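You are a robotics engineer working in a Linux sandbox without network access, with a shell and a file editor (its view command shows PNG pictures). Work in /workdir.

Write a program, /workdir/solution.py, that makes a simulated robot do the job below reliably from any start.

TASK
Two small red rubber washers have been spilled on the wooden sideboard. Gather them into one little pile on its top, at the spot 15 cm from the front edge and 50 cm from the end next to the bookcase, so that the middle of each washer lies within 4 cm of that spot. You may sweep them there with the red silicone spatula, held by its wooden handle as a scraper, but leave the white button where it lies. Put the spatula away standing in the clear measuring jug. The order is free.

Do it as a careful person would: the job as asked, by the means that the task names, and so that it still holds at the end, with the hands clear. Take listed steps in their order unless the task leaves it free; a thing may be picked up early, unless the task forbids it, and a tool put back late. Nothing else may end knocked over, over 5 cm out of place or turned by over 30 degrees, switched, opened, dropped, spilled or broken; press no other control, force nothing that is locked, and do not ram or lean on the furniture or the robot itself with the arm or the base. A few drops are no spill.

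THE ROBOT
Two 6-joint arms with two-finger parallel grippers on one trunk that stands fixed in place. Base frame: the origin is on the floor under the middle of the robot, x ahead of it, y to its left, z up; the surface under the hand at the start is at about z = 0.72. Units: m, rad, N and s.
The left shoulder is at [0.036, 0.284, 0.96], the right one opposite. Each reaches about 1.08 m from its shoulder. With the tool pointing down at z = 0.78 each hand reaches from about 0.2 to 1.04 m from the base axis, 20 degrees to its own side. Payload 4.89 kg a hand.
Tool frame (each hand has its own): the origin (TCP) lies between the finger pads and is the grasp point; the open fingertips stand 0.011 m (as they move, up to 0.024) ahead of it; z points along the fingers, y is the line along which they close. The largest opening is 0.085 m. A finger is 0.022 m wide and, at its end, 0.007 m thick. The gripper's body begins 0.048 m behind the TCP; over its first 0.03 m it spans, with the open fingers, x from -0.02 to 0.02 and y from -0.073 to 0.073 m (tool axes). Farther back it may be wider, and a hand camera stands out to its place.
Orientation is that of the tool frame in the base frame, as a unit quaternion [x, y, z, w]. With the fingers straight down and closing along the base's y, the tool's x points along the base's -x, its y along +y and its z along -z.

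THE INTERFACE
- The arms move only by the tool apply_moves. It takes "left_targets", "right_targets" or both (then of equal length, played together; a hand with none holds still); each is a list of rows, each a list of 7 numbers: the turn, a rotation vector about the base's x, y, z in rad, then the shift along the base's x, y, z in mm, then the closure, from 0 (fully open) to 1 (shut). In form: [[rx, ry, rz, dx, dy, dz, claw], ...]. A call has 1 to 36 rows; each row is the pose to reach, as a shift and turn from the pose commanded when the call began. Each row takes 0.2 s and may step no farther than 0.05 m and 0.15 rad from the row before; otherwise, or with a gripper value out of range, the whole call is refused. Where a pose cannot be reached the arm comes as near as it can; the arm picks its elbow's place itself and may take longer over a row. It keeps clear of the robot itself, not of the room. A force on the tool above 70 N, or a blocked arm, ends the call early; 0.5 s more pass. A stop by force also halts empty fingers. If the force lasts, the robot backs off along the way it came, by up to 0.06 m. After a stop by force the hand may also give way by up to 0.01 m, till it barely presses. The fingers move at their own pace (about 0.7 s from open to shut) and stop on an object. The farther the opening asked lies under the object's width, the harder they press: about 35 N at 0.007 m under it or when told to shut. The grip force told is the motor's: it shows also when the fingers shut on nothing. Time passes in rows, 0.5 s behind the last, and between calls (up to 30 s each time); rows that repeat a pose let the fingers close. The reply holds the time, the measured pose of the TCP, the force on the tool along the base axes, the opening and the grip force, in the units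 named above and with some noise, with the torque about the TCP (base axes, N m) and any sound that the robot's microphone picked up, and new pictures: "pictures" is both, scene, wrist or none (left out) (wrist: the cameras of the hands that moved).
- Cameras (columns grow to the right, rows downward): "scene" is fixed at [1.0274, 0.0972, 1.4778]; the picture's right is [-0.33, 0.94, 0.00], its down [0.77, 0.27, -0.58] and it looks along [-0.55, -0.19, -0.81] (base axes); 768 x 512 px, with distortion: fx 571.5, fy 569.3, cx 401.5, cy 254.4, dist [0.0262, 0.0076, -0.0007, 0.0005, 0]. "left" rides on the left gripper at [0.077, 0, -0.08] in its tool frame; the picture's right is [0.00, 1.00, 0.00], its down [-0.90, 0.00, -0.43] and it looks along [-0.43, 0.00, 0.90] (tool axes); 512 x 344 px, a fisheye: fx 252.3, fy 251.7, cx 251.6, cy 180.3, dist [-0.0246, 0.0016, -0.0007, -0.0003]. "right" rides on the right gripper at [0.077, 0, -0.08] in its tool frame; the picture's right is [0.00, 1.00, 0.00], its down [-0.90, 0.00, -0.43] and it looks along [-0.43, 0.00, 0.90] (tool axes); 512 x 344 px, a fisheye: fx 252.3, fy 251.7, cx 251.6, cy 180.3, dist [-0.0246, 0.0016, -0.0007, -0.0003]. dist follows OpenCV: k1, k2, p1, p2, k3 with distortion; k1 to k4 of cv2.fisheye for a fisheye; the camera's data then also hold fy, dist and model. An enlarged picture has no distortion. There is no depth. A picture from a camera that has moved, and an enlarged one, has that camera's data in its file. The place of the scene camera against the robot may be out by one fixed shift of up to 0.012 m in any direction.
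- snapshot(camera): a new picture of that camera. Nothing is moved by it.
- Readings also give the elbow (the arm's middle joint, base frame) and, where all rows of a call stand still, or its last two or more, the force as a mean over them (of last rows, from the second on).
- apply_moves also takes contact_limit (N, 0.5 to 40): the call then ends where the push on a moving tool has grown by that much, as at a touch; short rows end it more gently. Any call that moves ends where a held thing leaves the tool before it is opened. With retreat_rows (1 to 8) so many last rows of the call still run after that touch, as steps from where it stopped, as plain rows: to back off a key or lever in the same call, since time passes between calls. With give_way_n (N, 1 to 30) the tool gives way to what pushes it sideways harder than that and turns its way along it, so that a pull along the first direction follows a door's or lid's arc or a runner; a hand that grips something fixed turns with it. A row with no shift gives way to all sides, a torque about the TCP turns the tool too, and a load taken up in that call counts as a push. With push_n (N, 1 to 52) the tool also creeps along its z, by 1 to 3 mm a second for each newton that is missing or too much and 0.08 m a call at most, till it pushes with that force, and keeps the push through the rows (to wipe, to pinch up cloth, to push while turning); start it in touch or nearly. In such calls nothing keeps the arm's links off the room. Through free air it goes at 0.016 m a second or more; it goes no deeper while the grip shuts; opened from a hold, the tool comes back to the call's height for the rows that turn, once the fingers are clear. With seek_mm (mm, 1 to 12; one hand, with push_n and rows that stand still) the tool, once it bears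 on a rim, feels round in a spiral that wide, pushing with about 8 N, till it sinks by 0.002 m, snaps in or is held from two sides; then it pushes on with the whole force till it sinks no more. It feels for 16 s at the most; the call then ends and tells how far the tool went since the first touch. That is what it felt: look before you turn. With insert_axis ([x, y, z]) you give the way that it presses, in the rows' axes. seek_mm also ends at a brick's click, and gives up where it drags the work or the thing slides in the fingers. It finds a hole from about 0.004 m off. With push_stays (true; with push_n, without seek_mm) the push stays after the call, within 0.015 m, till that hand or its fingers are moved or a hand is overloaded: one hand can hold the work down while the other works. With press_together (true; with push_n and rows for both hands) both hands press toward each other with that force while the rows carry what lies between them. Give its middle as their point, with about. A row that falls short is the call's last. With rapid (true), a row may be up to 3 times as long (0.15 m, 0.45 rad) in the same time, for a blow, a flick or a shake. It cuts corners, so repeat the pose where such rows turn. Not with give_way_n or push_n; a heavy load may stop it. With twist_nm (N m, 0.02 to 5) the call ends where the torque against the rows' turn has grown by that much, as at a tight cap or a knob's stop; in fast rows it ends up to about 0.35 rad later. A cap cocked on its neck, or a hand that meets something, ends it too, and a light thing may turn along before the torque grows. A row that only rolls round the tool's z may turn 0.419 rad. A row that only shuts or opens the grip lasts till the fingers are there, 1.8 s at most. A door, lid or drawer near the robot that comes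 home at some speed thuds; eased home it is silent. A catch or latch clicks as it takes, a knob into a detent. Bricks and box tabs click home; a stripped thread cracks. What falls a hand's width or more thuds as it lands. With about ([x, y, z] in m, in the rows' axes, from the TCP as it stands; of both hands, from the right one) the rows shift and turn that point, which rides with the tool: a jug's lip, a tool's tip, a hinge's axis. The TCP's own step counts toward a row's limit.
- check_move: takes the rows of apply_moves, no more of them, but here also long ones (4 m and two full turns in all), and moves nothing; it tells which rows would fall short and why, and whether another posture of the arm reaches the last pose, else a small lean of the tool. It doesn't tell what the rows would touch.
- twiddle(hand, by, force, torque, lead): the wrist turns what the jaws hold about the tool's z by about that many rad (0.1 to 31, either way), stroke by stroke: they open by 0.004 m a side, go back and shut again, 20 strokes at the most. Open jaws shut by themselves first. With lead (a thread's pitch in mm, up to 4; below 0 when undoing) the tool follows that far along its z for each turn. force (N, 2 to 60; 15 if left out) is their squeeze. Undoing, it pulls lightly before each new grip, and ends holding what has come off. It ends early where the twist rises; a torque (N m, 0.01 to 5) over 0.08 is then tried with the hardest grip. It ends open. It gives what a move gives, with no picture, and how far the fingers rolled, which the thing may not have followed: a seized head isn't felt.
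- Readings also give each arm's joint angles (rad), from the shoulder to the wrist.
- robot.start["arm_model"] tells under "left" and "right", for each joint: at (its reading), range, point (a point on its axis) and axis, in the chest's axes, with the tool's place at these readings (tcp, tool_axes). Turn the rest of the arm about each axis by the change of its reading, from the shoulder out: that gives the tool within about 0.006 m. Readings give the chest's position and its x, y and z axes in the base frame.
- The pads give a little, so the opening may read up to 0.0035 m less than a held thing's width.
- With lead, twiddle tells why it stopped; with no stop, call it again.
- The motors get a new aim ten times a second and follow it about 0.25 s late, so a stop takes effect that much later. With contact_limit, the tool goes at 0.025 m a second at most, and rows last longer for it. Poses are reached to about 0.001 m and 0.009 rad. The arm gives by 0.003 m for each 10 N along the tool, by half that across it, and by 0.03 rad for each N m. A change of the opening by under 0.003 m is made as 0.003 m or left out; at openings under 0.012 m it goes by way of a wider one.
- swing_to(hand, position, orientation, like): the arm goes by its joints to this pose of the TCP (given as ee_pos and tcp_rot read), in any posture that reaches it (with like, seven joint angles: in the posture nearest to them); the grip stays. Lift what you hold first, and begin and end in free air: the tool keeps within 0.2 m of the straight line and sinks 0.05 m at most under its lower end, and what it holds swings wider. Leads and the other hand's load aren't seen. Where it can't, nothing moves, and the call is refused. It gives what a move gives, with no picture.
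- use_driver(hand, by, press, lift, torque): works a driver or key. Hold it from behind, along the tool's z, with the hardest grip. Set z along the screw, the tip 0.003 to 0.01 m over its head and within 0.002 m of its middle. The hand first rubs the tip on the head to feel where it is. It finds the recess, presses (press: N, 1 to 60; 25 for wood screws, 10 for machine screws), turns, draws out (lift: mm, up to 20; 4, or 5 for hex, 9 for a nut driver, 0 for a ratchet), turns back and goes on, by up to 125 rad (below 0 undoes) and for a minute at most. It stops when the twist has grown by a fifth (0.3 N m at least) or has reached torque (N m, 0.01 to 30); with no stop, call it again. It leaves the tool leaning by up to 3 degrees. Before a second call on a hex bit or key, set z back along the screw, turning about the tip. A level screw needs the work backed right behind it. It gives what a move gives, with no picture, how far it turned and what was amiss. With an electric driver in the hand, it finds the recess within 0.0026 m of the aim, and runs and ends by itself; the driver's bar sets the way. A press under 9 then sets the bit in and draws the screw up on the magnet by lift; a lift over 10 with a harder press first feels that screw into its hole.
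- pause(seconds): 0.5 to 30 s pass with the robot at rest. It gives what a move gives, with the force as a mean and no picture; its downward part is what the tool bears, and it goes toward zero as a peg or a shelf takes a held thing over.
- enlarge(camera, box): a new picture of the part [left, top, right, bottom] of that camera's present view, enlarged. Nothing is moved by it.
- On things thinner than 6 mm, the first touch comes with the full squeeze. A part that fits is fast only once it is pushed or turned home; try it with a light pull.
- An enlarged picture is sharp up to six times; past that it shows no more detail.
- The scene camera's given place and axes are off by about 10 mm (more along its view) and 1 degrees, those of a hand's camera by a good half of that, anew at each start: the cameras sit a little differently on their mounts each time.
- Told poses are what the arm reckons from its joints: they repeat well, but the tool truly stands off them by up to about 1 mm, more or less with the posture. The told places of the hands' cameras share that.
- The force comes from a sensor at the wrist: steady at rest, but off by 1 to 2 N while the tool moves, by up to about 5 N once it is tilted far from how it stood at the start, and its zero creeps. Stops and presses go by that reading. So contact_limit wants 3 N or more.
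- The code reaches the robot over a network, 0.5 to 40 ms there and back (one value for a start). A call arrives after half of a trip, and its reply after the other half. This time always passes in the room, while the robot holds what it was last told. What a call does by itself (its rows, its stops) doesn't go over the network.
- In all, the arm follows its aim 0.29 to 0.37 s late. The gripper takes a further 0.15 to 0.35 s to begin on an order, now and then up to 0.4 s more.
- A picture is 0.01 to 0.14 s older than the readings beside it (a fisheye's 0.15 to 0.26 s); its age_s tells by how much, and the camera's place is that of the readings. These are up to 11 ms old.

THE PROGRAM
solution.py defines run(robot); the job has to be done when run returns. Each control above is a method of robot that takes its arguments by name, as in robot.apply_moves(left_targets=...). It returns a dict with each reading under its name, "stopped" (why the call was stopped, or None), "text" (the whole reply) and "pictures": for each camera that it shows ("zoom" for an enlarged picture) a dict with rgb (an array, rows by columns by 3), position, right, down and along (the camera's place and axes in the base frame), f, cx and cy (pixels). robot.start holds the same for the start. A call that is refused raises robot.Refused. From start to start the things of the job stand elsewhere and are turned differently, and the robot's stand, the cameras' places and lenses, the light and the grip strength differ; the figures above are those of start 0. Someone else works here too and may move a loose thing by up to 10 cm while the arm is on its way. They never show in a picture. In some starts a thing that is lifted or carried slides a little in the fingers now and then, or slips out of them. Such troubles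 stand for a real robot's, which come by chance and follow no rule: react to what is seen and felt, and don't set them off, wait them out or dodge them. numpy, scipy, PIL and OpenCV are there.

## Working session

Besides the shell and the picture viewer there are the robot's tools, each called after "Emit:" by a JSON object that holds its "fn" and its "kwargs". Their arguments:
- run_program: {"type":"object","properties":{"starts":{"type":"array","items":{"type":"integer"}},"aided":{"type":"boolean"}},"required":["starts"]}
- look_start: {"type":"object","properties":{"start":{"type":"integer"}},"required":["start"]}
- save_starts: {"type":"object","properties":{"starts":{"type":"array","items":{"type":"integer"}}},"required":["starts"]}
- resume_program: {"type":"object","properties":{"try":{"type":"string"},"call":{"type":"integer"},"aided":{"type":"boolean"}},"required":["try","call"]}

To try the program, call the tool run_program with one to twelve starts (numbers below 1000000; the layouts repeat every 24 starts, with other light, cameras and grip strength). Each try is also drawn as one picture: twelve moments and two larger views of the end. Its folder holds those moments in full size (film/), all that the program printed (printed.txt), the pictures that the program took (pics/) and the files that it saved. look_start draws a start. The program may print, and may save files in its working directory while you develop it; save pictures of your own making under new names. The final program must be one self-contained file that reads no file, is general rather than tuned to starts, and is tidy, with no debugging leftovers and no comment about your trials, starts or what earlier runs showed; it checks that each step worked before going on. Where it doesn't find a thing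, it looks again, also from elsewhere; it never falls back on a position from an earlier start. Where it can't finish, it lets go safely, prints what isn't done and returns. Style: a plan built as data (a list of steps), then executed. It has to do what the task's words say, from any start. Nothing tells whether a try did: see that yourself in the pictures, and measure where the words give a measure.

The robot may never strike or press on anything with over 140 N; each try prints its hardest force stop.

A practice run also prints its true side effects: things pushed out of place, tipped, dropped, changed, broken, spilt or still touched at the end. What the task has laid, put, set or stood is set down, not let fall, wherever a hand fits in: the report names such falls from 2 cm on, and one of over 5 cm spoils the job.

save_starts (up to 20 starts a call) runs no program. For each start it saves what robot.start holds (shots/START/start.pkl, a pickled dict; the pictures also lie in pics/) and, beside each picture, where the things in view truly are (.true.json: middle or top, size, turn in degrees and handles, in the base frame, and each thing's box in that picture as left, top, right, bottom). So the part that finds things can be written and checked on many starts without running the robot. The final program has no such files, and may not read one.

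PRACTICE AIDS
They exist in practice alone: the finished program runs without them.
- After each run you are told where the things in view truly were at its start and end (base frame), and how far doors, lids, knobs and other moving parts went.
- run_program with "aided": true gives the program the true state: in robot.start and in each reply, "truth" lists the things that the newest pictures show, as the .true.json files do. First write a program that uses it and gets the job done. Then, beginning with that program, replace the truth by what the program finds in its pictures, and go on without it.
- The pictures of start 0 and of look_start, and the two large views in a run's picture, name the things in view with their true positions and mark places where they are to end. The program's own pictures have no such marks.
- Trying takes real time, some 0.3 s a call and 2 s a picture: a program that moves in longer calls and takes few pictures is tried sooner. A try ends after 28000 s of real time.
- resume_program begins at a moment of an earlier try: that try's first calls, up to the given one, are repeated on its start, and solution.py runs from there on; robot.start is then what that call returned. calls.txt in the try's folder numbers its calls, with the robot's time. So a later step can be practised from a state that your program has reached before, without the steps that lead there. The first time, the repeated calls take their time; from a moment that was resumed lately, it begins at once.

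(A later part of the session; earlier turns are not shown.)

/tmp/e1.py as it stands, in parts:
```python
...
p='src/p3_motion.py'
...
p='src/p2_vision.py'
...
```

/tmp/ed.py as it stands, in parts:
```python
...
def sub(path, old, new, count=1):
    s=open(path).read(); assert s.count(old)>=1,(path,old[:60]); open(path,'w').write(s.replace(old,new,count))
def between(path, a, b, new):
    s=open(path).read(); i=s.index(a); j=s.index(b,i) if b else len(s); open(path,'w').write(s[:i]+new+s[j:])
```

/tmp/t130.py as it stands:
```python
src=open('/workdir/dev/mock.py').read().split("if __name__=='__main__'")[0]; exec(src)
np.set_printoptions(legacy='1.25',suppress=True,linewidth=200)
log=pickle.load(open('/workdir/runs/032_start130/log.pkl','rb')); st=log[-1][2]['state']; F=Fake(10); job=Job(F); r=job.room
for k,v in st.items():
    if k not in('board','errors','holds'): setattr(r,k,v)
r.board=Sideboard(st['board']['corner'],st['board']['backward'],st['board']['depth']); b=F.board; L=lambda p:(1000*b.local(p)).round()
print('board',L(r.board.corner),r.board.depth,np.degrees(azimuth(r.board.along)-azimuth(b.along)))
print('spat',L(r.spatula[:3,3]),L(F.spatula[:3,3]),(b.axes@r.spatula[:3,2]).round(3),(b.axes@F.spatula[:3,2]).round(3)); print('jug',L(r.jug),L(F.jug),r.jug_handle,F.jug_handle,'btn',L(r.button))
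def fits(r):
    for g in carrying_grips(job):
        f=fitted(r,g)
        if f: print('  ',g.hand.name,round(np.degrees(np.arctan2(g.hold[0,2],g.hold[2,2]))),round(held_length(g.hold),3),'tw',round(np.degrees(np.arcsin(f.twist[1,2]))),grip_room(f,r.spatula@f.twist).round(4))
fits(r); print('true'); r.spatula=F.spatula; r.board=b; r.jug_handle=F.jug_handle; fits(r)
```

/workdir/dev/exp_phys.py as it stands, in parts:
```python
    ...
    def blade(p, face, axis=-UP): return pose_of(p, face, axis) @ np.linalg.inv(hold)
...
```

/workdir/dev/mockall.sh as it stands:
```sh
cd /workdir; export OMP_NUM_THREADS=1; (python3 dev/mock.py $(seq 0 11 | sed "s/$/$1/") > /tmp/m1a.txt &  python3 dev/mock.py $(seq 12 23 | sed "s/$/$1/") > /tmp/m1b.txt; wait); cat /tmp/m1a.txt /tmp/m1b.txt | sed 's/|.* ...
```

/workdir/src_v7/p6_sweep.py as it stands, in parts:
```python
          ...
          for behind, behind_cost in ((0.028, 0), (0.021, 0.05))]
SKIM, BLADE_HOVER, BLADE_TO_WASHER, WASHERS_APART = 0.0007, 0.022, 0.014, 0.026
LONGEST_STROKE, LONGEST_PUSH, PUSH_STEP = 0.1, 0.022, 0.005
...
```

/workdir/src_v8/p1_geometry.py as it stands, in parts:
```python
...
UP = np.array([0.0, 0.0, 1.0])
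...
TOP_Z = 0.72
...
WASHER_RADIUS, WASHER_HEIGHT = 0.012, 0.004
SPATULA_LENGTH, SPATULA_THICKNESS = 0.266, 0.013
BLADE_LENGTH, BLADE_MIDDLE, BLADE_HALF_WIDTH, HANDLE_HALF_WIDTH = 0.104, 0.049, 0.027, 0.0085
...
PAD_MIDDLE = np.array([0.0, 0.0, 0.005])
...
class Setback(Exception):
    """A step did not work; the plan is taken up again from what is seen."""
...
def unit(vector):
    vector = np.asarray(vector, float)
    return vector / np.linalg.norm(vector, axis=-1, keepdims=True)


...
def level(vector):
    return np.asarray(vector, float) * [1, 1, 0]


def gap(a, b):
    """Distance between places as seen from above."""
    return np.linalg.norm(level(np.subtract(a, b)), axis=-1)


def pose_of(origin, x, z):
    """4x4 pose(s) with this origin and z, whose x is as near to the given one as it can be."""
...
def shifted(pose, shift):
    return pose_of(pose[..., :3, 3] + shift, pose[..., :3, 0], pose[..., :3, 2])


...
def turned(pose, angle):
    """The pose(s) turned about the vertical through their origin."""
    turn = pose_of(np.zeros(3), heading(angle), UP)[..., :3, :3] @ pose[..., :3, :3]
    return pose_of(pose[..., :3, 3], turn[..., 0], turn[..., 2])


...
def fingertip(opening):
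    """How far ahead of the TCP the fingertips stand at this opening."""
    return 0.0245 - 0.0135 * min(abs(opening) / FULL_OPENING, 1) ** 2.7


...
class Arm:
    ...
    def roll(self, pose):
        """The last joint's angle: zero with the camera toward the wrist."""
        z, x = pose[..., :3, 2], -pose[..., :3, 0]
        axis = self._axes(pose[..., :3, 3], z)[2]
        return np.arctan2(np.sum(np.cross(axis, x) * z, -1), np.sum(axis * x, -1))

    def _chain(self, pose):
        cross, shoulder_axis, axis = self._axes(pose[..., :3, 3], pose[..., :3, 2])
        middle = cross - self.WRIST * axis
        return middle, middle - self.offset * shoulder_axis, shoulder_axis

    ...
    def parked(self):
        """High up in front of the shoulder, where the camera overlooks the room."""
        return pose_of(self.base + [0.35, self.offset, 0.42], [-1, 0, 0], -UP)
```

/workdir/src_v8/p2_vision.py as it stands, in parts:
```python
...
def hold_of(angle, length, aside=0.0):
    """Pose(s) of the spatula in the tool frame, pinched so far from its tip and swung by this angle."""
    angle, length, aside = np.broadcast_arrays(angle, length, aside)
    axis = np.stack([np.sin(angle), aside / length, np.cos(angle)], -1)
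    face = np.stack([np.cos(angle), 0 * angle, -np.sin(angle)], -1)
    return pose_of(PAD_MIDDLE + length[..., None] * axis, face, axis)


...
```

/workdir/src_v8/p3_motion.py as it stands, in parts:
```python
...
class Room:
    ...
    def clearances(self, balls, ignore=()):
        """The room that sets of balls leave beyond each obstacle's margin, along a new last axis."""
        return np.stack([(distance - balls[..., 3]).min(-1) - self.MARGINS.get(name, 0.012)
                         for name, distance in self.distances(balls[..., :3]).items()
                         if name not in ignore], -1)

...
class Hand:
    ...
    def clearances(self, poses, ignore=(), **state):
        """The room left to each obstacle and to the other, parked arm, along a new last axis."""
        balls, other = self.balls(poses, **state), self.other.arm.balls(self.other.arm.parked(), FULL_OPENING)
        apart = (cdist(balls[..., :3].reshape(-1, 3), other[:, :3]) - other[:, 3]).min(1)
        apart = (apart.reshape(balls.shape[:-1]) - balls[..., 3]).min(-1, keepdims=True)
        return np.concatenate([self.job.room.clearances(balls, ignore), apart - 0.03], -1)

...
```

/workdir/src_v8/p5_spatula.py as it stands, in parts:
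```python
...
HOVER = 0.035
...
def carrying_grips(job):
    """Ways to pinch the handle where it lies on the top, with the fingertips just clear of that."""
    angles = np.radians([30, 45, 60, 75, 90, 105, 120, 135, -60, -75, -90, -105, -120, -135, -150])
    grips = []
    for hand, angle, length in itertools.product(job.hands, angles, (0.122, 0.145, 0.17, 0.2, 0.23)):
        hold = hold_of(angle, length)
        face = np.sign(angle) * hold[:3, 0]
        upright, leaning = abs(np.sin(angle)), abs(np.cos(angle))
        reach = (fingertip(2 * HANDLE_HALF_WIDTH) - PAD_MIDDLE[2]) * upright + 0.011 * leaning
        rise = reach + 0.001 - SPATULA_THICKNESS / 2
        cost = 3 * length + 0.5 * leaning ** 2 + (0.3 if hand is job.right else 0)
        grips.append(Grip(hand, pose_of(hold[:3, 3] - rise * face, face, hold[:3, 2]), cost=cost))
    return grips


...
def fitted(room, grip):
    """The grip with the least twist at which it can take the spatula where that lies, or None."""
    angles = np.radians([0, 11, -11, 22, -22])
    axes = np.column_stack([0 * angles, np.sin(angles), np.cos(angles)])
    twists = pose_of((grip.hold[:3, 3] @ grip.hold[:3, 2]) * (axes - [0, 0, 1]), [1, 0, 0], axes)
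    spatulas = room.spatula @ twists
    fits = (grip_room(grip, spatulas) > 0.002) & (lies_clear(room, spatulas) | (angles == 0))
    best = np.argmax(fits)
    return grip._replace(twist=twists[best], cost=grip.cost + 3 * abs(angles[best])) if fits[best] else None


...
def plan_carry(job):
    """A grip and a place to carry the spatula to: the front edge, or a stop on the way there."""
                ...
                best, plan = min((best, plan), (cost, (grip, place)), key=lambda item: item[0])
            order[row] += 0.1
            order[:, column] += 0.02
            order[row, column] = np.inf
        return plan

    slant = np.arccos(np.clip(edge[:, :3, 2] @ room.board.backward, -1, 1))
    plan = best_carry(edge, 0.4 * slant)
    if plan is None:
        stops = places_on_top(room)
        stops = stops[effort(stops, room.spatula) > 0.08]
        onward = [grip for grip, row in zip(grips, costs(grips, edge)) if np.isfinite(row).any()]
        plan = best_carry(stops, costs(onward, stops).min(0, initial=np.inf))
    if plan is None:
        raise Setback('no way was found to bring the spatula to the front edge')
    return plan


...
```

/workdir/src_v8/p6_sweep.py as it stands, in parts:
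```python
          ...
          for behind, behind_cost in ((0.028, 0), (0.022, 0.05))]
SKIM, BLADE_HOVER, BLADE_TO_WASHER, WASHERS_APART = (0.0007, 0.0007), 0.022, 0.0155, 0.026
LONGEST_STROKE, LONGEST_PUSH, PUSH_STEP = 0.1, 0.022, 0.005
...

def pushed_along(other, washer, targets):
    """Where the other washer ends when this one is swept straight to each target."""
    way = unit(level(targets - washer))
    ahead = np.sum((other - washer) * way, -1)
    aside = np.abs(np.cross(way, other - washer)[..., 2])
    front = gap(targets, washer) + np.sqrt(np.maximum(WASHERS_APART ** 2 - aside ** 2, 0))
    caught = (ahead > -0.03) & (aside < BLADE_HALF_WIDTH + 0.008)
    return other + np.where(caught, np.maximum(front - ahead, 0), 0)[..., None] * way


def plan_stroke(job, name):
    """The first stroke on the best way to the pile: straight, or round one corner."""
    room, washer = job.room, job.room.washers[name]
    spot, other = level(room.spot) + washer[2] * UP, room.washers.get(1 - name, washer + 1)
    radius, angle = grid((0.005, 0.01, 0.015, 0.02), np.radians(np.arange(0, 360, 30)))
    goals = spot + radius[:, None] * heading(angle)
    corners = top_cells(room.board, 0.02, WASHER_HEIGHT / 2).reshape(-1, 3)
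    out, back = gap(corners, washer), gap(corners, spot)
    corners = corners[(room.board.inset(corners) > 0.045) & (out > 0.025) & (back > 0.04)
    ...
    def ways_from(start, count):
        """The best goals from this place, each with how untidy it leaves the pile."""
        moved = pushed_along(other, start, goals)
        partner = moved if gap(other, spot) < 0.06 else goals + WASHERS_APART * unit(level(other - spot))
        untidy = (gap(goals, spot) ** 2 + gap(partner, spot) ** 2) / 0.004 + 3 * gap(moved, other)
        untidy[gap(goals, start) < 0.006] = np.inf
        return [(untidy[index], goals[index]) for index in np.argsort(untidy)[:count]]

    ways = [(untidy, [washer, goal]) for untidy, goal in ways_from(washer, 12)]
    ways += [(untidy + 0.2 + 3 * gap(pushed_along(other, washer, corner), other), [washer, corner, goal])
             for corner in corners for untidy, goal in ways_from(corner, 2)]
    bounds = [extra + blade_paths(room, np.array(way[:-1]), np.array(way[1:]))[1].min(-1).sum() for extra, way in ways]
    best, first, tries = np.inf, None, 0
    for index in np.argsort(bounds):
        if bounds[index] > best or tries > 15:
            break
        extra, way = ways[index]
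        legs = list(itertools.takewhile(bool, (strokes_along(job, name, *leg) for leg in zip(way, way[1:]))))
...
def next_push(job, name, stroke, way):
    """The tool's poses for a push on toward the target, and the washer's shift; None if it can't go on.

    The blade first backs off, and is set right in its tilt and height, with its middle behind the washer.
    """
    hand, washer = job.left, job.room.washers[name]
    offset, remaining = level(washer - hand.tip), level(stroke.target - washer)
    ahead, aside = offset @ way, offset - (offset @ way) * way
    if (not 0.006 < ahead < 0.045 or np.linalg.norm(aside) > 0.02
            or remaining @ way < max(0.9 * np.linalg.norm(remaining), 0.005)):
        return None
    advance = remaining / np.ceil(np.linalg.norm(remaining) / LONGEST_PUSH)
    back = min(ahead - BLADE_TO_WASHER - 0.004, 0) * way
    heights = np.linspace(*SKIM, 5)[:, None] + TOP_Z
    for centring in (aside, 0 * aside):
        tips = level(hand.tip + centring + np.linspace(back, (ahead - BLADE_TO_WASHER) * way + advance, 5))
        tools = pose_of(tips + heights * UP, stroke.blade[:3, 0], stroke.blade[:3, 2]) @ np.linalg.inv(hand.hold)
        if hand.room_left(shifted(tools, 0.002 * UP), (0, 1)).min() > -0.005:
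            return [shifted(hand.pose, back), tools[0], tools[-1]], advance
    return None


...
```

```bash
cd /workdir; OMP_NUM_THREADS=1 python3 /tmp/t130.py; cat dev/mock.py
```

```text
board [ 2. -1.  0.] 0.44500000000000006 -0.0716196870894435
spat [636. 286.   6.] [630. 283.   6.] [-0.971  0.238  0.   ] [-0.978  0.208  0.   ]
jug [1016.   97.    0.] [1014.   96.    0.] 5.3930673886624785 -0.9599310885968813 btn [468. 298.   2.]
true
   right 120 0.123 tw 22 [0.0031]
   right 135 0.123 tw 22 [0.0038]
   right -120 0.123 tw 22 [0.0031]
   right -135 0.123 tw 22 [0.0038]
"""Kinematic stand-in for the robot, with perception replaced by the truth: tests the planners."""
exec(open('/workdir/dev/lib.py').read())
import traceback,os
TRACE=os.environ.get('TRACE')
JUGS={16:((0.831,-0.041),-28),17:((1.007,0.058),-152),18:((1.06,0.243),144),23:((0.936,0.154),34)}
class Fake:
    class Refused(Exception): pass
    def __init__(s,n,seed=None):
        s.start=pickle.load(open(f'/workdir/shots/{n}/start.pkl','rb')); s.d={k:v for k,v in s.start.items() if k!='pictures'}
        tr=truth(n); g=lambda k:[t for t in tr if t['name']==k]; s.board=b=true_board(n); f=lambda p,h=0:np.array([p[0],p[1],.72+h])
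        s.washers={i:f(t['centre'],.002) for i,t in enumerate(g('tap washer'))}; s.button=f(g('coat button')[0]['centre'],.002); s.metronome=f(g('metronome')[0]['centre'])
        j=(g('water jug')[0]['top'],g('water jug')[0]['yaw']) if g('water jug') else JUGS[n]; s.jug,s.jug_handle=f(j[0]),np.radians(j[1])
        t=g('silicone spatula')[0]; a=np.radians(t['yaw']); s.spatula=lying(f(t['centre'])+(.133-BLADE_MIDDLE)*heading(a),a)
        s.pose={h:tp(s.d,h) for h in HANDS}; s.held=None; s.stowed=False; s.clock=s.hold_time=s.risk=0; s.t0=time.process_time(); s.calls=0; s.looks=0; s.events=[]; s.by=Counter(); s.rng=np.random.default_rng(seed or 0)
        if seed:
            what=s.rng.choice(['spatula','jug','w0','w1'])
            for _ in range(200):
                sh=s.rng.uniform(.04,.1)*heading(s.rng.uniform(0,7)); R=Room(); R.board=b; R.surveyed=True
                for k in('button','metronome','jug','jug_handle','spatula'): setattr(R,k,getattr(s,k))
                R.washers=dict(s.washers)
                if what=='spatula': new=turned(shifted(s.spatula,sh),s.rng.uniform(-.4,.4)); B=placed(new,spatula_balls()); ig='spatula'
                elif what=='jug': new=s.jug+sh; B=np.array([[*(new+.02*UP),.05],[*(new+.08*UP+.06*heading(s.jug_handle)),.05]]); ig='jug'
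                else: ig=int(what[1]); new=s.washers[ig]+sh; B=np.array([[*new,.012]])
                if R.clearances(B,(ig,'sideboard')).min()>.005 and (b.inset(B[:,:3])-B[:,3]).min()>.01 and (what!='jug' or gap(new,b.at(*SPOT))>.11):
                    if ig in(0,1): s.washers[ig]=new
                    else: setattr(s,what,new)
                    s.events.append(f'moved {what} {(b.axes@sh)[:2].round(2)}'); break
    def apply_moves(s,contact_limit=None,**k):
        (key,rows),=k.items(); h=key[:-8]; A=s.pose[h]; stopped=None; prev=np.zeros(6); s.calls+=1; s.tick(.5+time.process_time()-s.t0); assert len(rows)<=36
        for r in np.array(rows):
            if np.linalg.norm(r[3:6]-prev[3:])>50 or (Rotation.from_rotvec(r[:3])*Rotation.from_rotvec(prev[:3]).inv()).magnitude()>.15: raise s.Refused('step')
            prev=r[:6]; T=np.eye(4); T[:3,:3]=Rotation.from_rotvec(r[:3]).as_matrix()@A[:3,:3]; T[:3,3]=A[:3,3]+r[3:6]/1000; s.tick(.2)
            if s.held and s.held[0]==h:
                S=T@s.held[1]; old=s.spatula
                if abs(S[2,2])>.8 and s.board.inset(S[:3,3])>0:
                    floor=.72+(JUG_FLOOR if gap(S[:3,3],s.jug)<.04 else 0)
                    if S[2,3]<floor-1e-5: assert contact_limit,'rammed'; T[2,3]+=floor-S[2,3]; S=T@s.held[1]; stopped='touch'
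                    if S[2,3]<.723 and gap(S[:3,3],old[:3,3])>1e-4 and abs(unit(level(S[:3,3]-old[:3,3]))@S[:3,0])>.5:
                        e=unit(level(S[:3,3]-old[:3,3]))
                        for i in (0,1):
                            w=s.washers[i]; a=(w-S[:3,3])@e
                            if 0<a<.0155 and abs(np.cross(e,w-S[:3,3])[2])<.028: s.washers[i]=w+(.0155-a)*(e+np.cross(UP,e)*s.rng.normal(0,.2))+e*(s.rng.random()<.03)*.018
                            o=s.washers[1-i]-s.washers[i]
                            if np.linalg.norm(o)<.024: s.washers[1-i]=s.washers[i]+.024*unit(o)
                s.spatula=S
            s.pose[h]=T
            if stopped: break
        c=rows[-1][6]; w=.085*(1-c)
        if c==1:
            if not s.held:
                H=np.linalg.inv(s.pose[h])@s.spatula; tw=np.arcsin(H[1,2])
                if abs(tw)>.05: p=carry(s.pose[h],PAD_MIDDLE[None])[0]; L=gap(p,s.spatula[:3,3]); ax=unit(level(s.spatula[:3,2]-H[1,2]*s.pose[h][:3,1])); s.spatula=lying(p+(L-BLADE_MIDDLE)*ax,azimuth(ax)); s.events.append('tw%.0f'%np.degrees(tw))
                H=np.linalg.inv(s.pose[h])@s.spatula; s.held=(h,H); s.events.append(f'{h[0]}:a{np.degrees(np.arctan2(H[0,2],H[2,2])):.0f},L{np.linalg.norm(H[:3,3]-PAD_MIDDLE):.3f}')
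            w=.017 if np.linalg.norm(s.held[1][:3,3])>.1 else .054
        elif s.held and s.held[0]==h:
            s.held=None; s.stowed=abs(s.spatula[2,2])>.8
            s.events.append('jug' if s.stowed else 'laid %s %.0f'%(s.board.local(s.spatula[:3,3])[:2].round(2),np.degrees(np.arctan2(s.spatula[:3,2]@s.board.along,s.spatula[:3,2]@s.board.backward))))
        s.d.update({h+'_ee_pos':s.pose[h][:3,3].copy(),h+'_tcp_rot':Rotation.from_matrix(s.pose[h][:3,:3]).as_quat(),h+'_grip_width':w,'stopped':stopped})
        s.t0=time.process_time(); return dict(s.d)
    def tick(s,dt):
        s.clock+=dt
        if s.held:
            R=Room(); R.board=s.board; R.metronome=s.metronome; R.jug=s.jug; s.hold_time+=dt
            if TRACE and R.exposure(s.spatula)>.3 and gap(s.spatula[:3,3],s.jug)>.04: print('   %.1f dt%.1f e%.2f'%(s.clock,dt,R.exposure(s.spatula)),(1000*s.board.local(s.spatula[:3,3])).round().astype(int),(s.board.axes@s.spatula[:3,2]).round(2),(s.board.axes@s.spatula[:3,0]).round(1),file=sys.stderr)
            if gap(s.spatula[:3,3],s.jug)>.04: e=dt*R.exposure(s.spatula); s.risk+=e; s.by[next((f.name for f in traceback.extract_stack()[::-1] if f.name in('stand_in_jug','look_at','travel','sweep','pick_up','lay_down')),'?')[:4]+('J' if any(f.name=='stand_in_jug' for f in traceback.extract_stack()) else '')]+=e
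def _note(job,views):
    s,r=job.robot,job.room; s.looks+=1; s.tick(1.5)
    for k in('button','metronome','jug','jug_handle'): setattr(r,k,getattr(s,k))
    r.washers={i:w+level(s.rng.normal(0,.001,3)) for i,w in s.washers.items()}; r.stowed=s.stowed; r.missing=set()
    if not s.held: r.spatula=s.spatula if s.stowed else turned(shifted(s.spatula,level(s.rng.normal(0,.001,3))),s.rng.normal(0,.005))
    return {0,1,'jug','spatula'}
Job.view=lambda job,*a:job
Job.note=_note
find_hold=lambda job,tool,L:job.robot.held[1]
rough_sideboard=lambda v:v[0].robot.board
find_end=fit_edges=lambda v,b:b
calibrate=lambda *a:None
_sb=set_blade_down
def set_blade_down(hand,blade):
    f=sys._getframe(1); st=f.f_locals['stroke'].style
    hand.job.robot.events.append('%d%s%s'%(round(np.degrees(st.tilt)),'fb'[int(st.face<0)],'*'*int(st.behind<.025))); return _sb(hand,blade)
if __name__=='__main__':
    import io
    for a in sys.argv[1:]:
        n,seed=(list(map(int,a.split(':')))+[None])[:2]; F=Fake(n,seed); t=time.time(); out=io.StringIO()
        try:
            with contextlib.redirect_stdout(out): run(F)
        except Exception: print([(f.name,f.lineno) for f in traceback.extract_tb(sys.exc_info()[2])],repr(sys.exc_info()[1]))
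        msgs=Counter(l for l in out.getvalue().splitlines() if not l.startswith('Done'))
        print(a,'%.0fs hold %.0f risk %.0f'%(F.clock,F.hold_time,F.risk),' '.join('%s%.1f'%x for x in F.by.items() if x[1]>.5),'cpu %.0f|'%(time.time()-t),' '.join(F.events),'|',[round(1000*gap(w,F.board.at(*SPOT))) for w in F.washers.values()],dict(msgs) or '',flush=True)
```

View /workdir/shots/10/pics/000_scene.png

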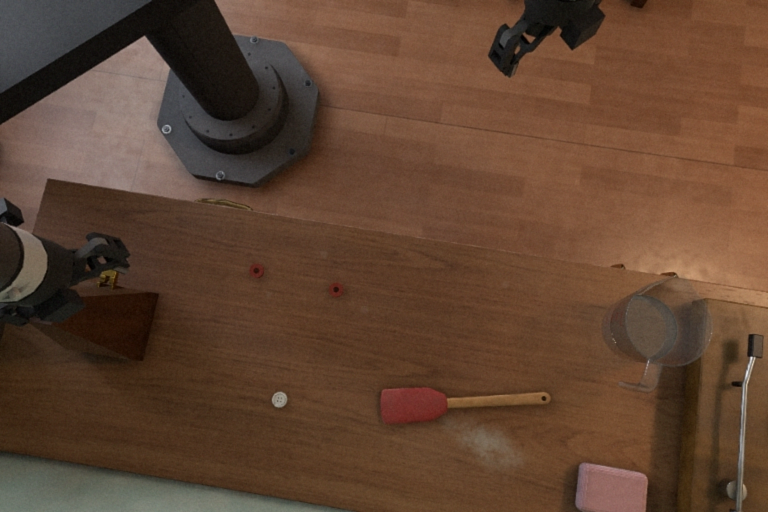

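```bash
cd /workdir && cat > /tmp/t130b.py <<'EOF'
src=open('/tmp/t130.py').read().split("def fits(r)")[0]; exec(src)
print('spat base',r.spatula[:3,3].round(3),r.spatula[:3,2].round(2),'bases',job.left.arm.base,job.right.arm.base)
for hand in job.hands:
  for length in (0.112,0.122,0.17):
    for ang in (30,45,60,90,105,120,135,150,-30,-45,-60,-90,-105,-120,-135,-150):
        a=np.radians(ang); hold=hold_of(a,length); face=np.sign(a)*hold[:3,0]
        up,le=abs(np.sin(a)),abs(np.cos(a)); reach=(fingertip(.017)-PAD_MIDDLE[2])*up+.011*le; rise=reach+.001-SPATULA_THICKNESS/2
        H=pose_of(hold[:3,3]-rise*face,face,hold[:3,2]); out=[]
        angles=np.radians([0,22,-22,33,-33]); axes=np.column_stack([0*angles,np.sin(angles),np.cos(angles)])
        tw=pose_of((H[:3,3]@H[:3,2])*(axes-[0,0,1]),[1,0,0],axes)
        T=r.spatula@tw@np.linalg.inv(H)
        for t,an in zip(T,angles):
            sp=max(np.linalg.norm(hand.arm._chain(p)[1]-hand.arm.base) for p in (t,shifted(t,HOVER*UP)))
            if sp<.825: out.append('tw%d sp%.3f roll%.1f cl%.3f'%(round(np.degrees(an)),sp,hand.arm.roll(t),hand.clearances(t[None],('spatula',),opening=.046,hold=None).min()))
        if out: print(hand.name,length,ang,' | '.join(out))
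EOF
OMP_NUM_THREADS=1 python3 /tmp/t130b.py; grep -n "def hold_of" -A12 src/p2_vision.py
```

```text
board [ 2. -1.  0.] 0.44500000000000006 -0.0716196870894435
spat [636. 286.   6.] [630. 283.   6.] [-0.971  0.238  0.   ] [-0.978  0.208  0.   ]
jug [1016.   97.    0.] [1014.   96.    0.] 5.3930673886624785 -0.9599310885968813 btn [468. 298.   2.]
spat base [ 0.935 -0.107  0.726] [-0.52 -0.85  0.  ] bases [0.0599 0.42   0.9599] [ 0.0599 -0.42    0.9599]
right 0.112 120 tw0 sp0.819 roll-0.8 cl-0.050 | tw22 sp0.803 roll-0.4 cl0.007 | tw33 sp0.801 roll-0.2 cl0.007
right 0.112 135 tw0 sp0.793 roll-0.7 cl-0.018 | tw22 sp0.774 roll-0.3 cl0.001 | tw33 sp0.771 roll-0.1 cl0.007
right 0.112 150 tw0 sp0.792 roll-0.6 cl-0.048 | tw22 sp0.769 roll-0.2 cl-0.029 | tw33 sp0.766 roll-0.1 cl-0.029
right 0.112 -120 tw0 sp0.819 roll2.4 cl-0.050 | tw22 sp0.803 roll2.8 cl0.007 | tw33 sp0.801 roll3.0 cl0.007
right 0.112 -135 tw0 sp0.793 roll2.4 cl-0.018 | tw22 sp0.774 roll2.8 cl0.001 | tw33 sp0.771 roll3.0 cl0.007
right 0.112 -150 tw0 sp0.792 roll2.6 cl-0.048 | tw22 sp0.769 roll2.9 cl-0.026 | tw33 sp0.766 roll3.0 cl-0.016
right 0.122 120 tw22 sp0.811 roll-0.4 cl-0.011 | tw33 sp0.809 roll-0.2 cl-0.001
right 0.122 135 tw0 sp0.801 roll-0.7 cl-0.019 | tw22 sp0.782 roll-0.3 cl0.001 | tw33 sp0.780 roll-0.1 cl0.007
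right 0.122 150 tw0 sp0.800 roll-0.6 cl-0.056 | tw22 sp0.777 roll-0.2 cl-0.029 | tw33 sp0.774 roll-0.1 cl-0.029
right 0.122 -120 tw22 sp0.811 roll2.8 cl-0.011 | tw33 sp0.809 roll3.0 cl-0.001
right 0.122 -135 tw0 sp0.801 roll2.4 cl-0.019 | tw22 sp0.782 roll2.8 cl0.001 | tw33 sp0.780 roll3.0 cl0.007
right 0.122 -150 tw0 sp0.800 roll2.6 cl-0.056 | tw22 sp0.777 roll2.9 cl-0.029 | tw33 sp0.774 roll3.0 cl-0.023
right 0.17 135 tw22 sp0.821 roll-0.3 cl-0.037 | tw33 sp0.820 roll-0.1 cl-0.025
right 0.17 150 tw22 sp0.816 roll-0.2 cl-0.047 | tw33 sp0.814 roll-0.1 cl-0.029
right 0.17 -135 tw22 sp0.821 roll2.9 cl-0.037 | tw33 sp0.820 roll3.0 cl-0.025
right 0.17 -150 tw22 sp0.816 roll2.9 cl-0.047 | tw33 sp0.814 roll3.1 cl-0.028
305:def hold_of(angle, length, aside=0.0):
306-    """Pose(s) of the spatula in the tool frame, pinched so far from its tip and swung by this angle."""
307-    angle, length, aside = np.broadcast_arrays(angle, length, aside)
308-    axis = np.stack([np.sin(angle), aside / length, np.cos(angle)], -1)
309-    face = np.stack([np.cos(angle), 0 * angle, -np.sin(angle)], -1)
310-    return pose_of(PAD_MIDDLE + length[..., None] * axis, face, axis)
311-
312-
313-def held_length(hold):
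314-    return np.linalg.norm(hold[:3, 3] - PAD_MIDDLE)
315-
316-
317-def find_hold(view, tool, length):
```

```bash
cd /workdir && cat runs/032_start120/printed.txt | cut -c1-200 | head -20; cat dev/show.py; wc -l runs/032_start120/calls.txt; cat dev/rec.py
```

```text
Trying to sweep the washers together at the spot: the spatula slipped out of the fingers.
Trying to sweep the washers together at the spot: the blade did not find the top where it should be.
Trying to sweep the washers together at the spot: the blade did not find the top where it should be.
Done: the washers lie at the spot
Done: the spatula stands in the jug
Done: the hands are clear
"""show.py RUN [from to]: one line per call"""
exec(open('/workdir/dev/lib.py').read())
np.set_printoptions(legacy='1.25',suppress=True,linewidth=200)
run=sys.argv[1]; log=pickle.load(open(f'/workdir/runs/{run}/log.pkl','rb')); T=true_board(int(run.split('start')[1])); d={}
a,b=(list(map(int,sys.argv[2:4]))+[0,999][len(sys.argv)-2:])[:2]
for i,(n,k,r) in enumerate(log):
    d.update(r)
    if not a<=i<=b or i==0: continue
    st='>'.join(x[:9] for x in r['stack'] if x not in('<listcomp>','move'))
    if n=='snapshot':
        if k['camera']=='scene': continue
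        sp=[t for t in r.get('truth') or [] if t['name']=='silicone spatula']; h=k['camera']; H=log[min(i+2,len(log)-1)][2]['state']['holds'][HANDS.index(h)]; s=''
        if sp and H is not None:
            c=carry(np.linalg.inv(tp(d,h)),np.array([sp[0]['centre']]))[0]; s='mid true %s est %s'%((1000*c).round(),(1000*(H[:3,3]-.133*H[:3,2])).round())
        print(i,st,h[0],s)
    else:
        h='left' if 'left_targets' in k else 'right'; P=tp(d,h); H=r['state']['holds'][HANDS.index(h)]
        print(i,st,h[0],'t%.0f'%d['clock'],(1000*T.local(P[:3,3])).round().astype(int),'' if H is None else 'tip%s'%(1000*T.local((P@H)[:3,3])).round().astype(int),'w%.0f'%(1000*d[h+'_grip_width']),'F%.0f'%np.linalg.norm(d[h+'_force']),(r['stopped'] or '')[:SL] if (SL:=int(sys.argv[4]) if len(sys.argv)>4 else 14) else '')
155 runs/032_start120/calls.txt


import pickle as _pickle, copy as _copy, sys as _sys
class _Recorder:
    def __init__(self, robot):
        self._robot, self.start, self.Refused, self.log = robot, robot.start, robot.Refused, [('start', {}, self._pack(robot.start))]
    def _pack(self, r):
        r = dict(r); r.pop('text', None)
        r['pictures'] = {c: dict(p, rgb=cv2.imencode('.png', p['rgb'])[1]) for c, p in (r.get('pictures') or {}).items()}
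        f, stack = _sys._getframe(2), []
        while f and f.f_code.co_name != 'run':
            stack.append(f.f_code.co_name)
            if f.f_code.co_name == 'call': job = f.f_locals['self']; r['state'] = _copy.deepcopy(dict({k: v for k, v in vars(job.room).items() if k != 'board'}, board=job.room.board and vars(job.room.board), errors=job.errors, holds=[h.hold for h in job.hands]))
            f = f.f_back
        r['stack'] = [n for n in stack[::-1] if n not in ('call', '_play', '_find_way', 'view')]
        return r
    def __getattr__(self, name):
        def call(**k):
            r = getattr(self._robot, name)(**k); self.log.append((name, k, self._pack(r))); return r
        return call
_run = run
def run(robot):
    rec = _Recorder(robot)
    try:
        _run(rec)
    finally:
        _pickle.dump(rec.log, open('log.pkl', 'wb'))
```

```bash
cd /workdir && OMP_NUM_THREADS=1 python3 dev/show.py 032_start120 40 112 | cut -c1-150
```

```text
40 take_spat>pick_up l t96 [379 -43  43] tip[275 158  41] w17 F2 
41 sweep>travel l t100 [347  29 220] tip[274 139  36] w0 F1 stopped in row
42 recover>open_to l t101 [347  28 219]  w46 F1 
43 search>go_to_out>travel l t106 [481   3 330]  w46 F0 
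44 search>look l 
46 take_spat>pick_up>travel l t112 [457 -89 126]  w46 F2 
47 take_spat>pick_up>travel l t113 [454 -96 109]  w46 F2 
48 take_spat>pick_up>look l 
50 take_spat>pick_up l t115 [455 -96  39]  w46 F2 
51 take_spat>pick_up l t118 [454 -95   8]  w46 F2 
52 take_spat>pick_up>open_to l t120 [454 -95   8]  w17 F2 
53 take_spat>pick_up l t121 [454 -95  43] tip[388 121  40] w16 F3 
54 sweep>travel l t129 [451 194 248] tip[447 256  30] w16 F2 
55 sweep>travel l t132 [467  78 248] tip[457  58  22] w17 F1 
56 sweep>look l mid true [40. -0. 83.] est [39.  0. 85.]
58 sweep>set_blade l t137 [466  78 225] tip[455  60  -1] w17 F0 stopped in row
59 sweep l t139 [475  94 225] tip[464  76   1] w17 F2 stopped in row
60 sweep>look l mid true [41. -0. 83.] est [40.  0. 84.]
62 sweep l t141 [471  87 247] tip[459  67  23] w17 F1 
63 sweep>look l mid true [40.  0. 83.] est [40.  0. 84.]
65 sweep>confirm><genexpr>>look_at>travel l t144 [429 129 247] tip[417 109  22] w17 F2 
66 sweep>confirm><genexpr>>look_at>look l mid true [40.  1. 83.] est [40.  0. 84.]
68 sweep>travel l t147 [474  86 247] tip[463  67  22] w17 F1 
69 sweep>look l mid true [41. -0. 83.] est [40.  0. 84.]
71 sweep>set_blade l t151 [474  86 224] tip[463  68   0] w17 F0 stopped in row
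72 sweep l t154 [489 113 225] tip[478  94   1] w17 F1 
73 sweep>look l mid true [43. -0. 81.] est [42.  0. 82.]
75 sweep l t157 [486 106 247] tip[472  81  24] w17 F2 
76 sweep>travel l t163 [366 102 243] tip[404 116  22] w17 F0 
77 sweep>look l mid true [39. -0. 87.] est [39.  0. 84.]
79 sweep>travel l t170 [479  96 246] tip[469  78  22] w18 F2 
80 sweep>look l mid true [29.  0. 97.] est [28.  0. 88.]
82 sweep>set_blade l t172 [479  98 238] tip[475  89  12] w18 F2 stopped in row
83 recover l t173 [479  98 268] tip[475  88  30] w18 F1 
84 sweep>travel l t175 [479  97 259] tip[467  77  22] w18 F1 
85 sweep>look l mid true [30. -0. 97.] est [ 32.   0. 100.]
87 sweep>set_blade l t179 [480  98 238] tip[470  78   1] w18 F1 stopped in row
88 sweep l t181 [486 108 238] tip[475  87   1] w18 F1 stopped in row
89 sweep>look l mid true [ 27.  -0. 101.] est [ 30.   0. 101.]
91 sweep l t183 [482 101 260] tip[474  84  22] w18 F1 
92 sweep>look l mid true [ 27.   0. 100.] est [ 30.   0. 101.]
94 sweep>travel l t186 [484 108 260] tip[474  88  22] w18 F1 
95 sweep>look l mid true [ 27.   0. 100.] est [ 30.   0. 101.]
97 sweep>set_blade l t190 [485 108 237] tip[474  87  -1] w18 F1 stopped in row
98 sweep l t193 [499 133 237] tip[488 113   1] w18 F1 
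99 sweep>look l mid true [ 29.   0. 100.] est [ 32.   0. 100.]
101 sweep l t195 [495 126 259] tip[483 102  23] w18 F1 
102 sweep>travel l t202 [370 135 256] tip[413 143  22] w18 F1 
103 sweep>look l mid true [ 29.   0. 100.] est [ 32.   1. 100.]
105 sweep>travel l t209 [489 120 258] tip[476 100  22] w18 F1 
106 sweep>look l mid true [ 15.  -0. 113.] est [ 17.   0. 103.]
108 sweep>set_blade l t212 [490 122 250] tip[484 113  13] w18 F3 stopped in row
109 recover l t213 [490 122 280] tip[484 113  30] w18 F1 
110 sweep>travel l t222 [302  91 272] tip[278  80  23] w18 F1 
111 sweep>travel l t224 [362  90 271] tip[338  76  21] w18 F1 
112 sweep>look l mid true [ 22.  -0. 116.] est [ 23.   1. 115.]
```

```bash
cd /workdir && cat > /tmp/e9.py <<'EOF'
exec(open('/workdir/dev/ed.py').read())
P5,P6='/workdir/src/p5_spatula.py','/workdir/src/p6_sweep.py'
sub(P5,"angles = np.radians([0, 11, -11, 22, -22])","angles = np.radians([0, 11, -11, 22, -22, 33, -33])")
sub(P5,"""    angles = np.radians([30, 45, 60, 75, 90, 105, 120, 135, -60, -75, -90, -105, -120, -135, -150])
""","""    angles = np.radians([30, 45, 60, 75, 90, 105, 120, 128, 135, -60, -75, -90, -105, -120, -128, -135, -150])
""")
sub(P5,"""    if plan is None:
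        raise Setback('no way was found to bring""","""    if plan is None:
        room.missing.add('spatula')
        raise Setback('no way was found to bring""")
sub(P6,"SKIM, BLADE_HOVER, BLADE_TO_WASHER, WASHERS_APART = (0.0007, 0.0007), 0.022","SKIM, BLADE_HOVER, BLADE_TO_WASHER, WASHERS_APART = 0.0007, 0.022")
sub(P6,"""    heights = np.linspace(*SKIM, 5)[:, None] + TOP_Z
""","")
sub(P6,"tools = pose_of(tips + heights * UP, stroke.blade[:3, 0], stroke.blade[:3, 2]) @ np.linalg.inv(hand.hold)",
"blades = pose_of(tips + (TOP_Z + SKIM) * UP, stroke.blade[:3, 0], stroke.blade[:3, 2])\n        tools = blades @ np.linalg.inv(hand.hold)")
between(P6,"def pushed_along","def plan_stroke",'''def pushed_along(other, washer, targets):
    """Where the other washer ends when this one is swept straight to each target, and the cost of jostling it."""
    way = unit(level(targets - washer))
    ahead = np.sum((other - washer) * way, -1)
    aside = np.abs(np.cross(way, other - washer)[..., 2])
    front = gap(targets, washer) + np.sqrt(np.maximum(WASHERS_APART ** 2 - aside ** 2, 0))
    caught = (ahead > -0.03) & (aside < BLADE_HALF_WIDTH + WASHER_RADIUS + 0.003)
    shift = np.where(caught, np.maximum(front - ahead, 0), 0)
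    return other + shift[..., None] * way, 3 * shift + 0.15 * (caught & (ahead < front + 0.003))


''')
sub(P6,"moved = pushed_along(other, start, goals)","moved, jostling = pushed_along(other, start, goals)")
sub(P6,"/ 0.004 + 3 * gap(moved, other)","/ 0.004 + jostling")
sub(P6,"untidy + 0.2 + 3 * gap(pushed_along(other, washer, corner), other)","untidy + 0.2 + pushed_along(other, washer, corner)[1]")
EOF
python3 /tmp/e9.py && sh dev/build.sh && OMP_NUM_THREADS=1 python3 /tmp/t130.py | tail -22 && cat > /tmp/t130c.py <<'EOF'
src=open('/tmp/t130.py').read().split("def fits(r)")[0]; exec(src)
r.missing=set(); rng=np.random.default_rng(0); ok=0
for h in job.hands:
    P=h.arm.parked(); job.readings[h.name+'_ee_pos']=P[:3,3]; job.readings[h.name+'_tcp_rot']=Rotation.from_matrix(P[:3,:3]).as_quat()
for i in range(14):
    d=level(rng.normal(0,.007,3)); a=rng.normal(0,.04); r.spatula=turned(shifted(F.spatula,d),a); t=time.time()
    try: g,p=plan_carry(job); s='%s a%.0f tw%.0f -> %s'%(g.hand.name,np.degrees(np.arctan2(g.hold[0,2],g.hold[2,2])),np.degrees(np.arcsin(g.twist[1,2])),L(p[:3,3]))
    except Setback as e: s='NONE'
    print((1000*b.axes@d).round()[:2],round(np.degrees(a),1),s,'%.1fs'%(time.time()-t))
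EOF
OMP_NUM_THREADS=1 python3 /tmp/t130c.py | tail -14
```

```text
board [ 2. -1.  0.] 0.44500000000000006 -0.0716196870894435
spat [636. 286.   6.] [630. 283.   6.] [-0.971  0.238  0.   ] [-0.978  0.208  0.   ]
jug [1016.   97.    0.] [1014.   96.    0.] 5.3930673886624785 -0.9599310885968813 btn [468. 298.   2.]
   right 128 0.123 tw 22 [0.0071]
   right 135 0.123 tw 33 [0.007]
   right -128 0.123 tw 22 [0.0071]
true
   right 120 0.123 tw 22 [0.0031]
   right 128 0.123 tw 11 [0.0038]
   right 135 0.123 tw 22 [0.0038]
   right -120 0.123 tw 22 [0.0031]
   right -128 0.123 tw 11 [0.0038]
   right -135 0.123 tw 22 [0.0038]
[-0.  1.] 0.2 right a128 tw11 -> [642. 177.   6.] 0.7s
[-1. -4.] 2.2 right a128 tw11 -> [642. 177.   6.] 0.7s
[-10.   3.] 0.1 right a120 tw11 -> [627. 179.   6.] 0.3s
[-13. -10.] -1.7 right a120 tw0 -> [627. 179.   6.] 0.4s
[-4. -1.] 2.4 right a120 tw11 -> [627. 179.   6.] 0.3s
[ 6. -7.] 0.8 right a128 tw11 -> [642. 177.   6.] 0.7s
[5. 4.] -2.1 right a128 tw22 -> [627. 179.   6.] 1.2s
[-1. -3.] -0.5 right a128 tw11 -> [617. 177.   6.] 0.6s
[ 2. -3.] 0.8 right a128 tw11 -> [642. 177.   6.] 0.6s
[-4. -3.] 3.4 right a120 tw11 -> [627. 179.   6.] 0.3s
[  1. -14.] 1.8 right a120 tw11 -> [627. 179.   6.] 0.3s
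[-0.  3.] 4.5 right a128 tw11 -> [642. 177.   6.] 0.6s
[15.  2.] -2.8 NONE 2.2s
[ 3. -3.] 0.9 right a128 tw11 -> [642. 177.   6.] 0.7s
```

```bash
cd /workdir; sh dev/mockall.sh "" 130
```

```text
0 189s hold 107 risk 3 trav1.6 travJ0.9 cpu 11| -6b -6b jug | [16, 10] 
1 220s hold 140 risk 3 trav2.1 travJ0.6 cpu 7| -6b -6f -6b jug | [10, 23] 
2 260s hold 183 risk 3 trav1.5 travJ0.9 cpu 4| -6f -6b -6f -6b jug | [15, 15] 
3 270s hold 205 risk 3 trav0.9 travJ1.3 cpu 5| -6b -6f -6f -6f jug | [22, 13] 
4 222s hold 144 risk 2 trav0.6 travJ1.0 cpu 3| -6b -6f -6b jug | [18, 15] 
5 258s hold 193 risk 3 trav1.4 travJ0.7 cpu 4| -6b -6f -6b jug | [20, 10] 
6 182s hold 116 risk 2 trav0.6 travJ1.5 cpu 4| -6b -6b jug | [20, 10] 
7 181s hold 101 risk 2 trav1.5 travJ0.5 cpu 5| -6b -6b jug | [21, 10] 
8 193s hold 116 risk 2 trav0.9 travJ0.8 cpu 6| -6b -6b jug | [20, 13] 
9 205s hold 124 risk 2 trav1.0 travJ0.7 cpu 5| -6b -6f -6b jug | [11, 13] 
10 184s hold 105 risk 2 trav0.5 travJ0.8 cpu 2| -6b -6b jug | [20, 10] 
11 171s hold 92 risk 3 swee1.3 travJ0.7 cpu 2| -6b -6f jug | [17, 18] 
12 192s hold 126 risk 2 trav0.8 cpu 3| -6b -6b -6f -6f jug | [12, 23] 
13 271s hold 203 risk 2 trav1.0 travJ0.7 cpu 5| -6b -6f -6f -6b jug | [15, 18] 
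14 250s hold 181 risk 4 trav1.3 travJ1.9 cpu 7| -6f -6b -6f -6f jug | [15, 13] 
15 209s hold 140 risk 1 travJ0.5 cpu 3| -6b -6f -6f jug | [8, 21] 
16 170s hold 106 risk 3 trav0.9 swee1.7 travJ0.5 cpu 2| -6b -6b jug | [22, 10] 
17 210s hold 146 risk 2 trav0.8 travJ0.9 cpu 3| -6b -6f -6f jug | [20, 13] 
18 231s hold 152 risk 2 trav0.8 travJ0.8 cpu 3| -6b -6f -6b jug | [16, 15] 
19 216s hold 149 risk 2 trav0.8 travJ1.1 cpu 3| -6b -6f -6b jug | [20, 14] 
20 221s hold 144 risk 2 trav0.7 travJ0.9 cpu 3| -6b -6f -6f jug | [15, 16] 
21 191s hold 126 risk 2 trav0.9 travJ0.6 cpu 3| -6f -6f jug | [15, 10] 
22 302s hold 223 risk 12 trav4.4 swee5.9 travJ1.7 cpu 6| -6b -6f* -6f -6f jug | [21, 16] 
23 216s hold 153 risk 3 trav2.3 cpu 4| -6b -6f -6f -6b jug | [22, 16] 
```

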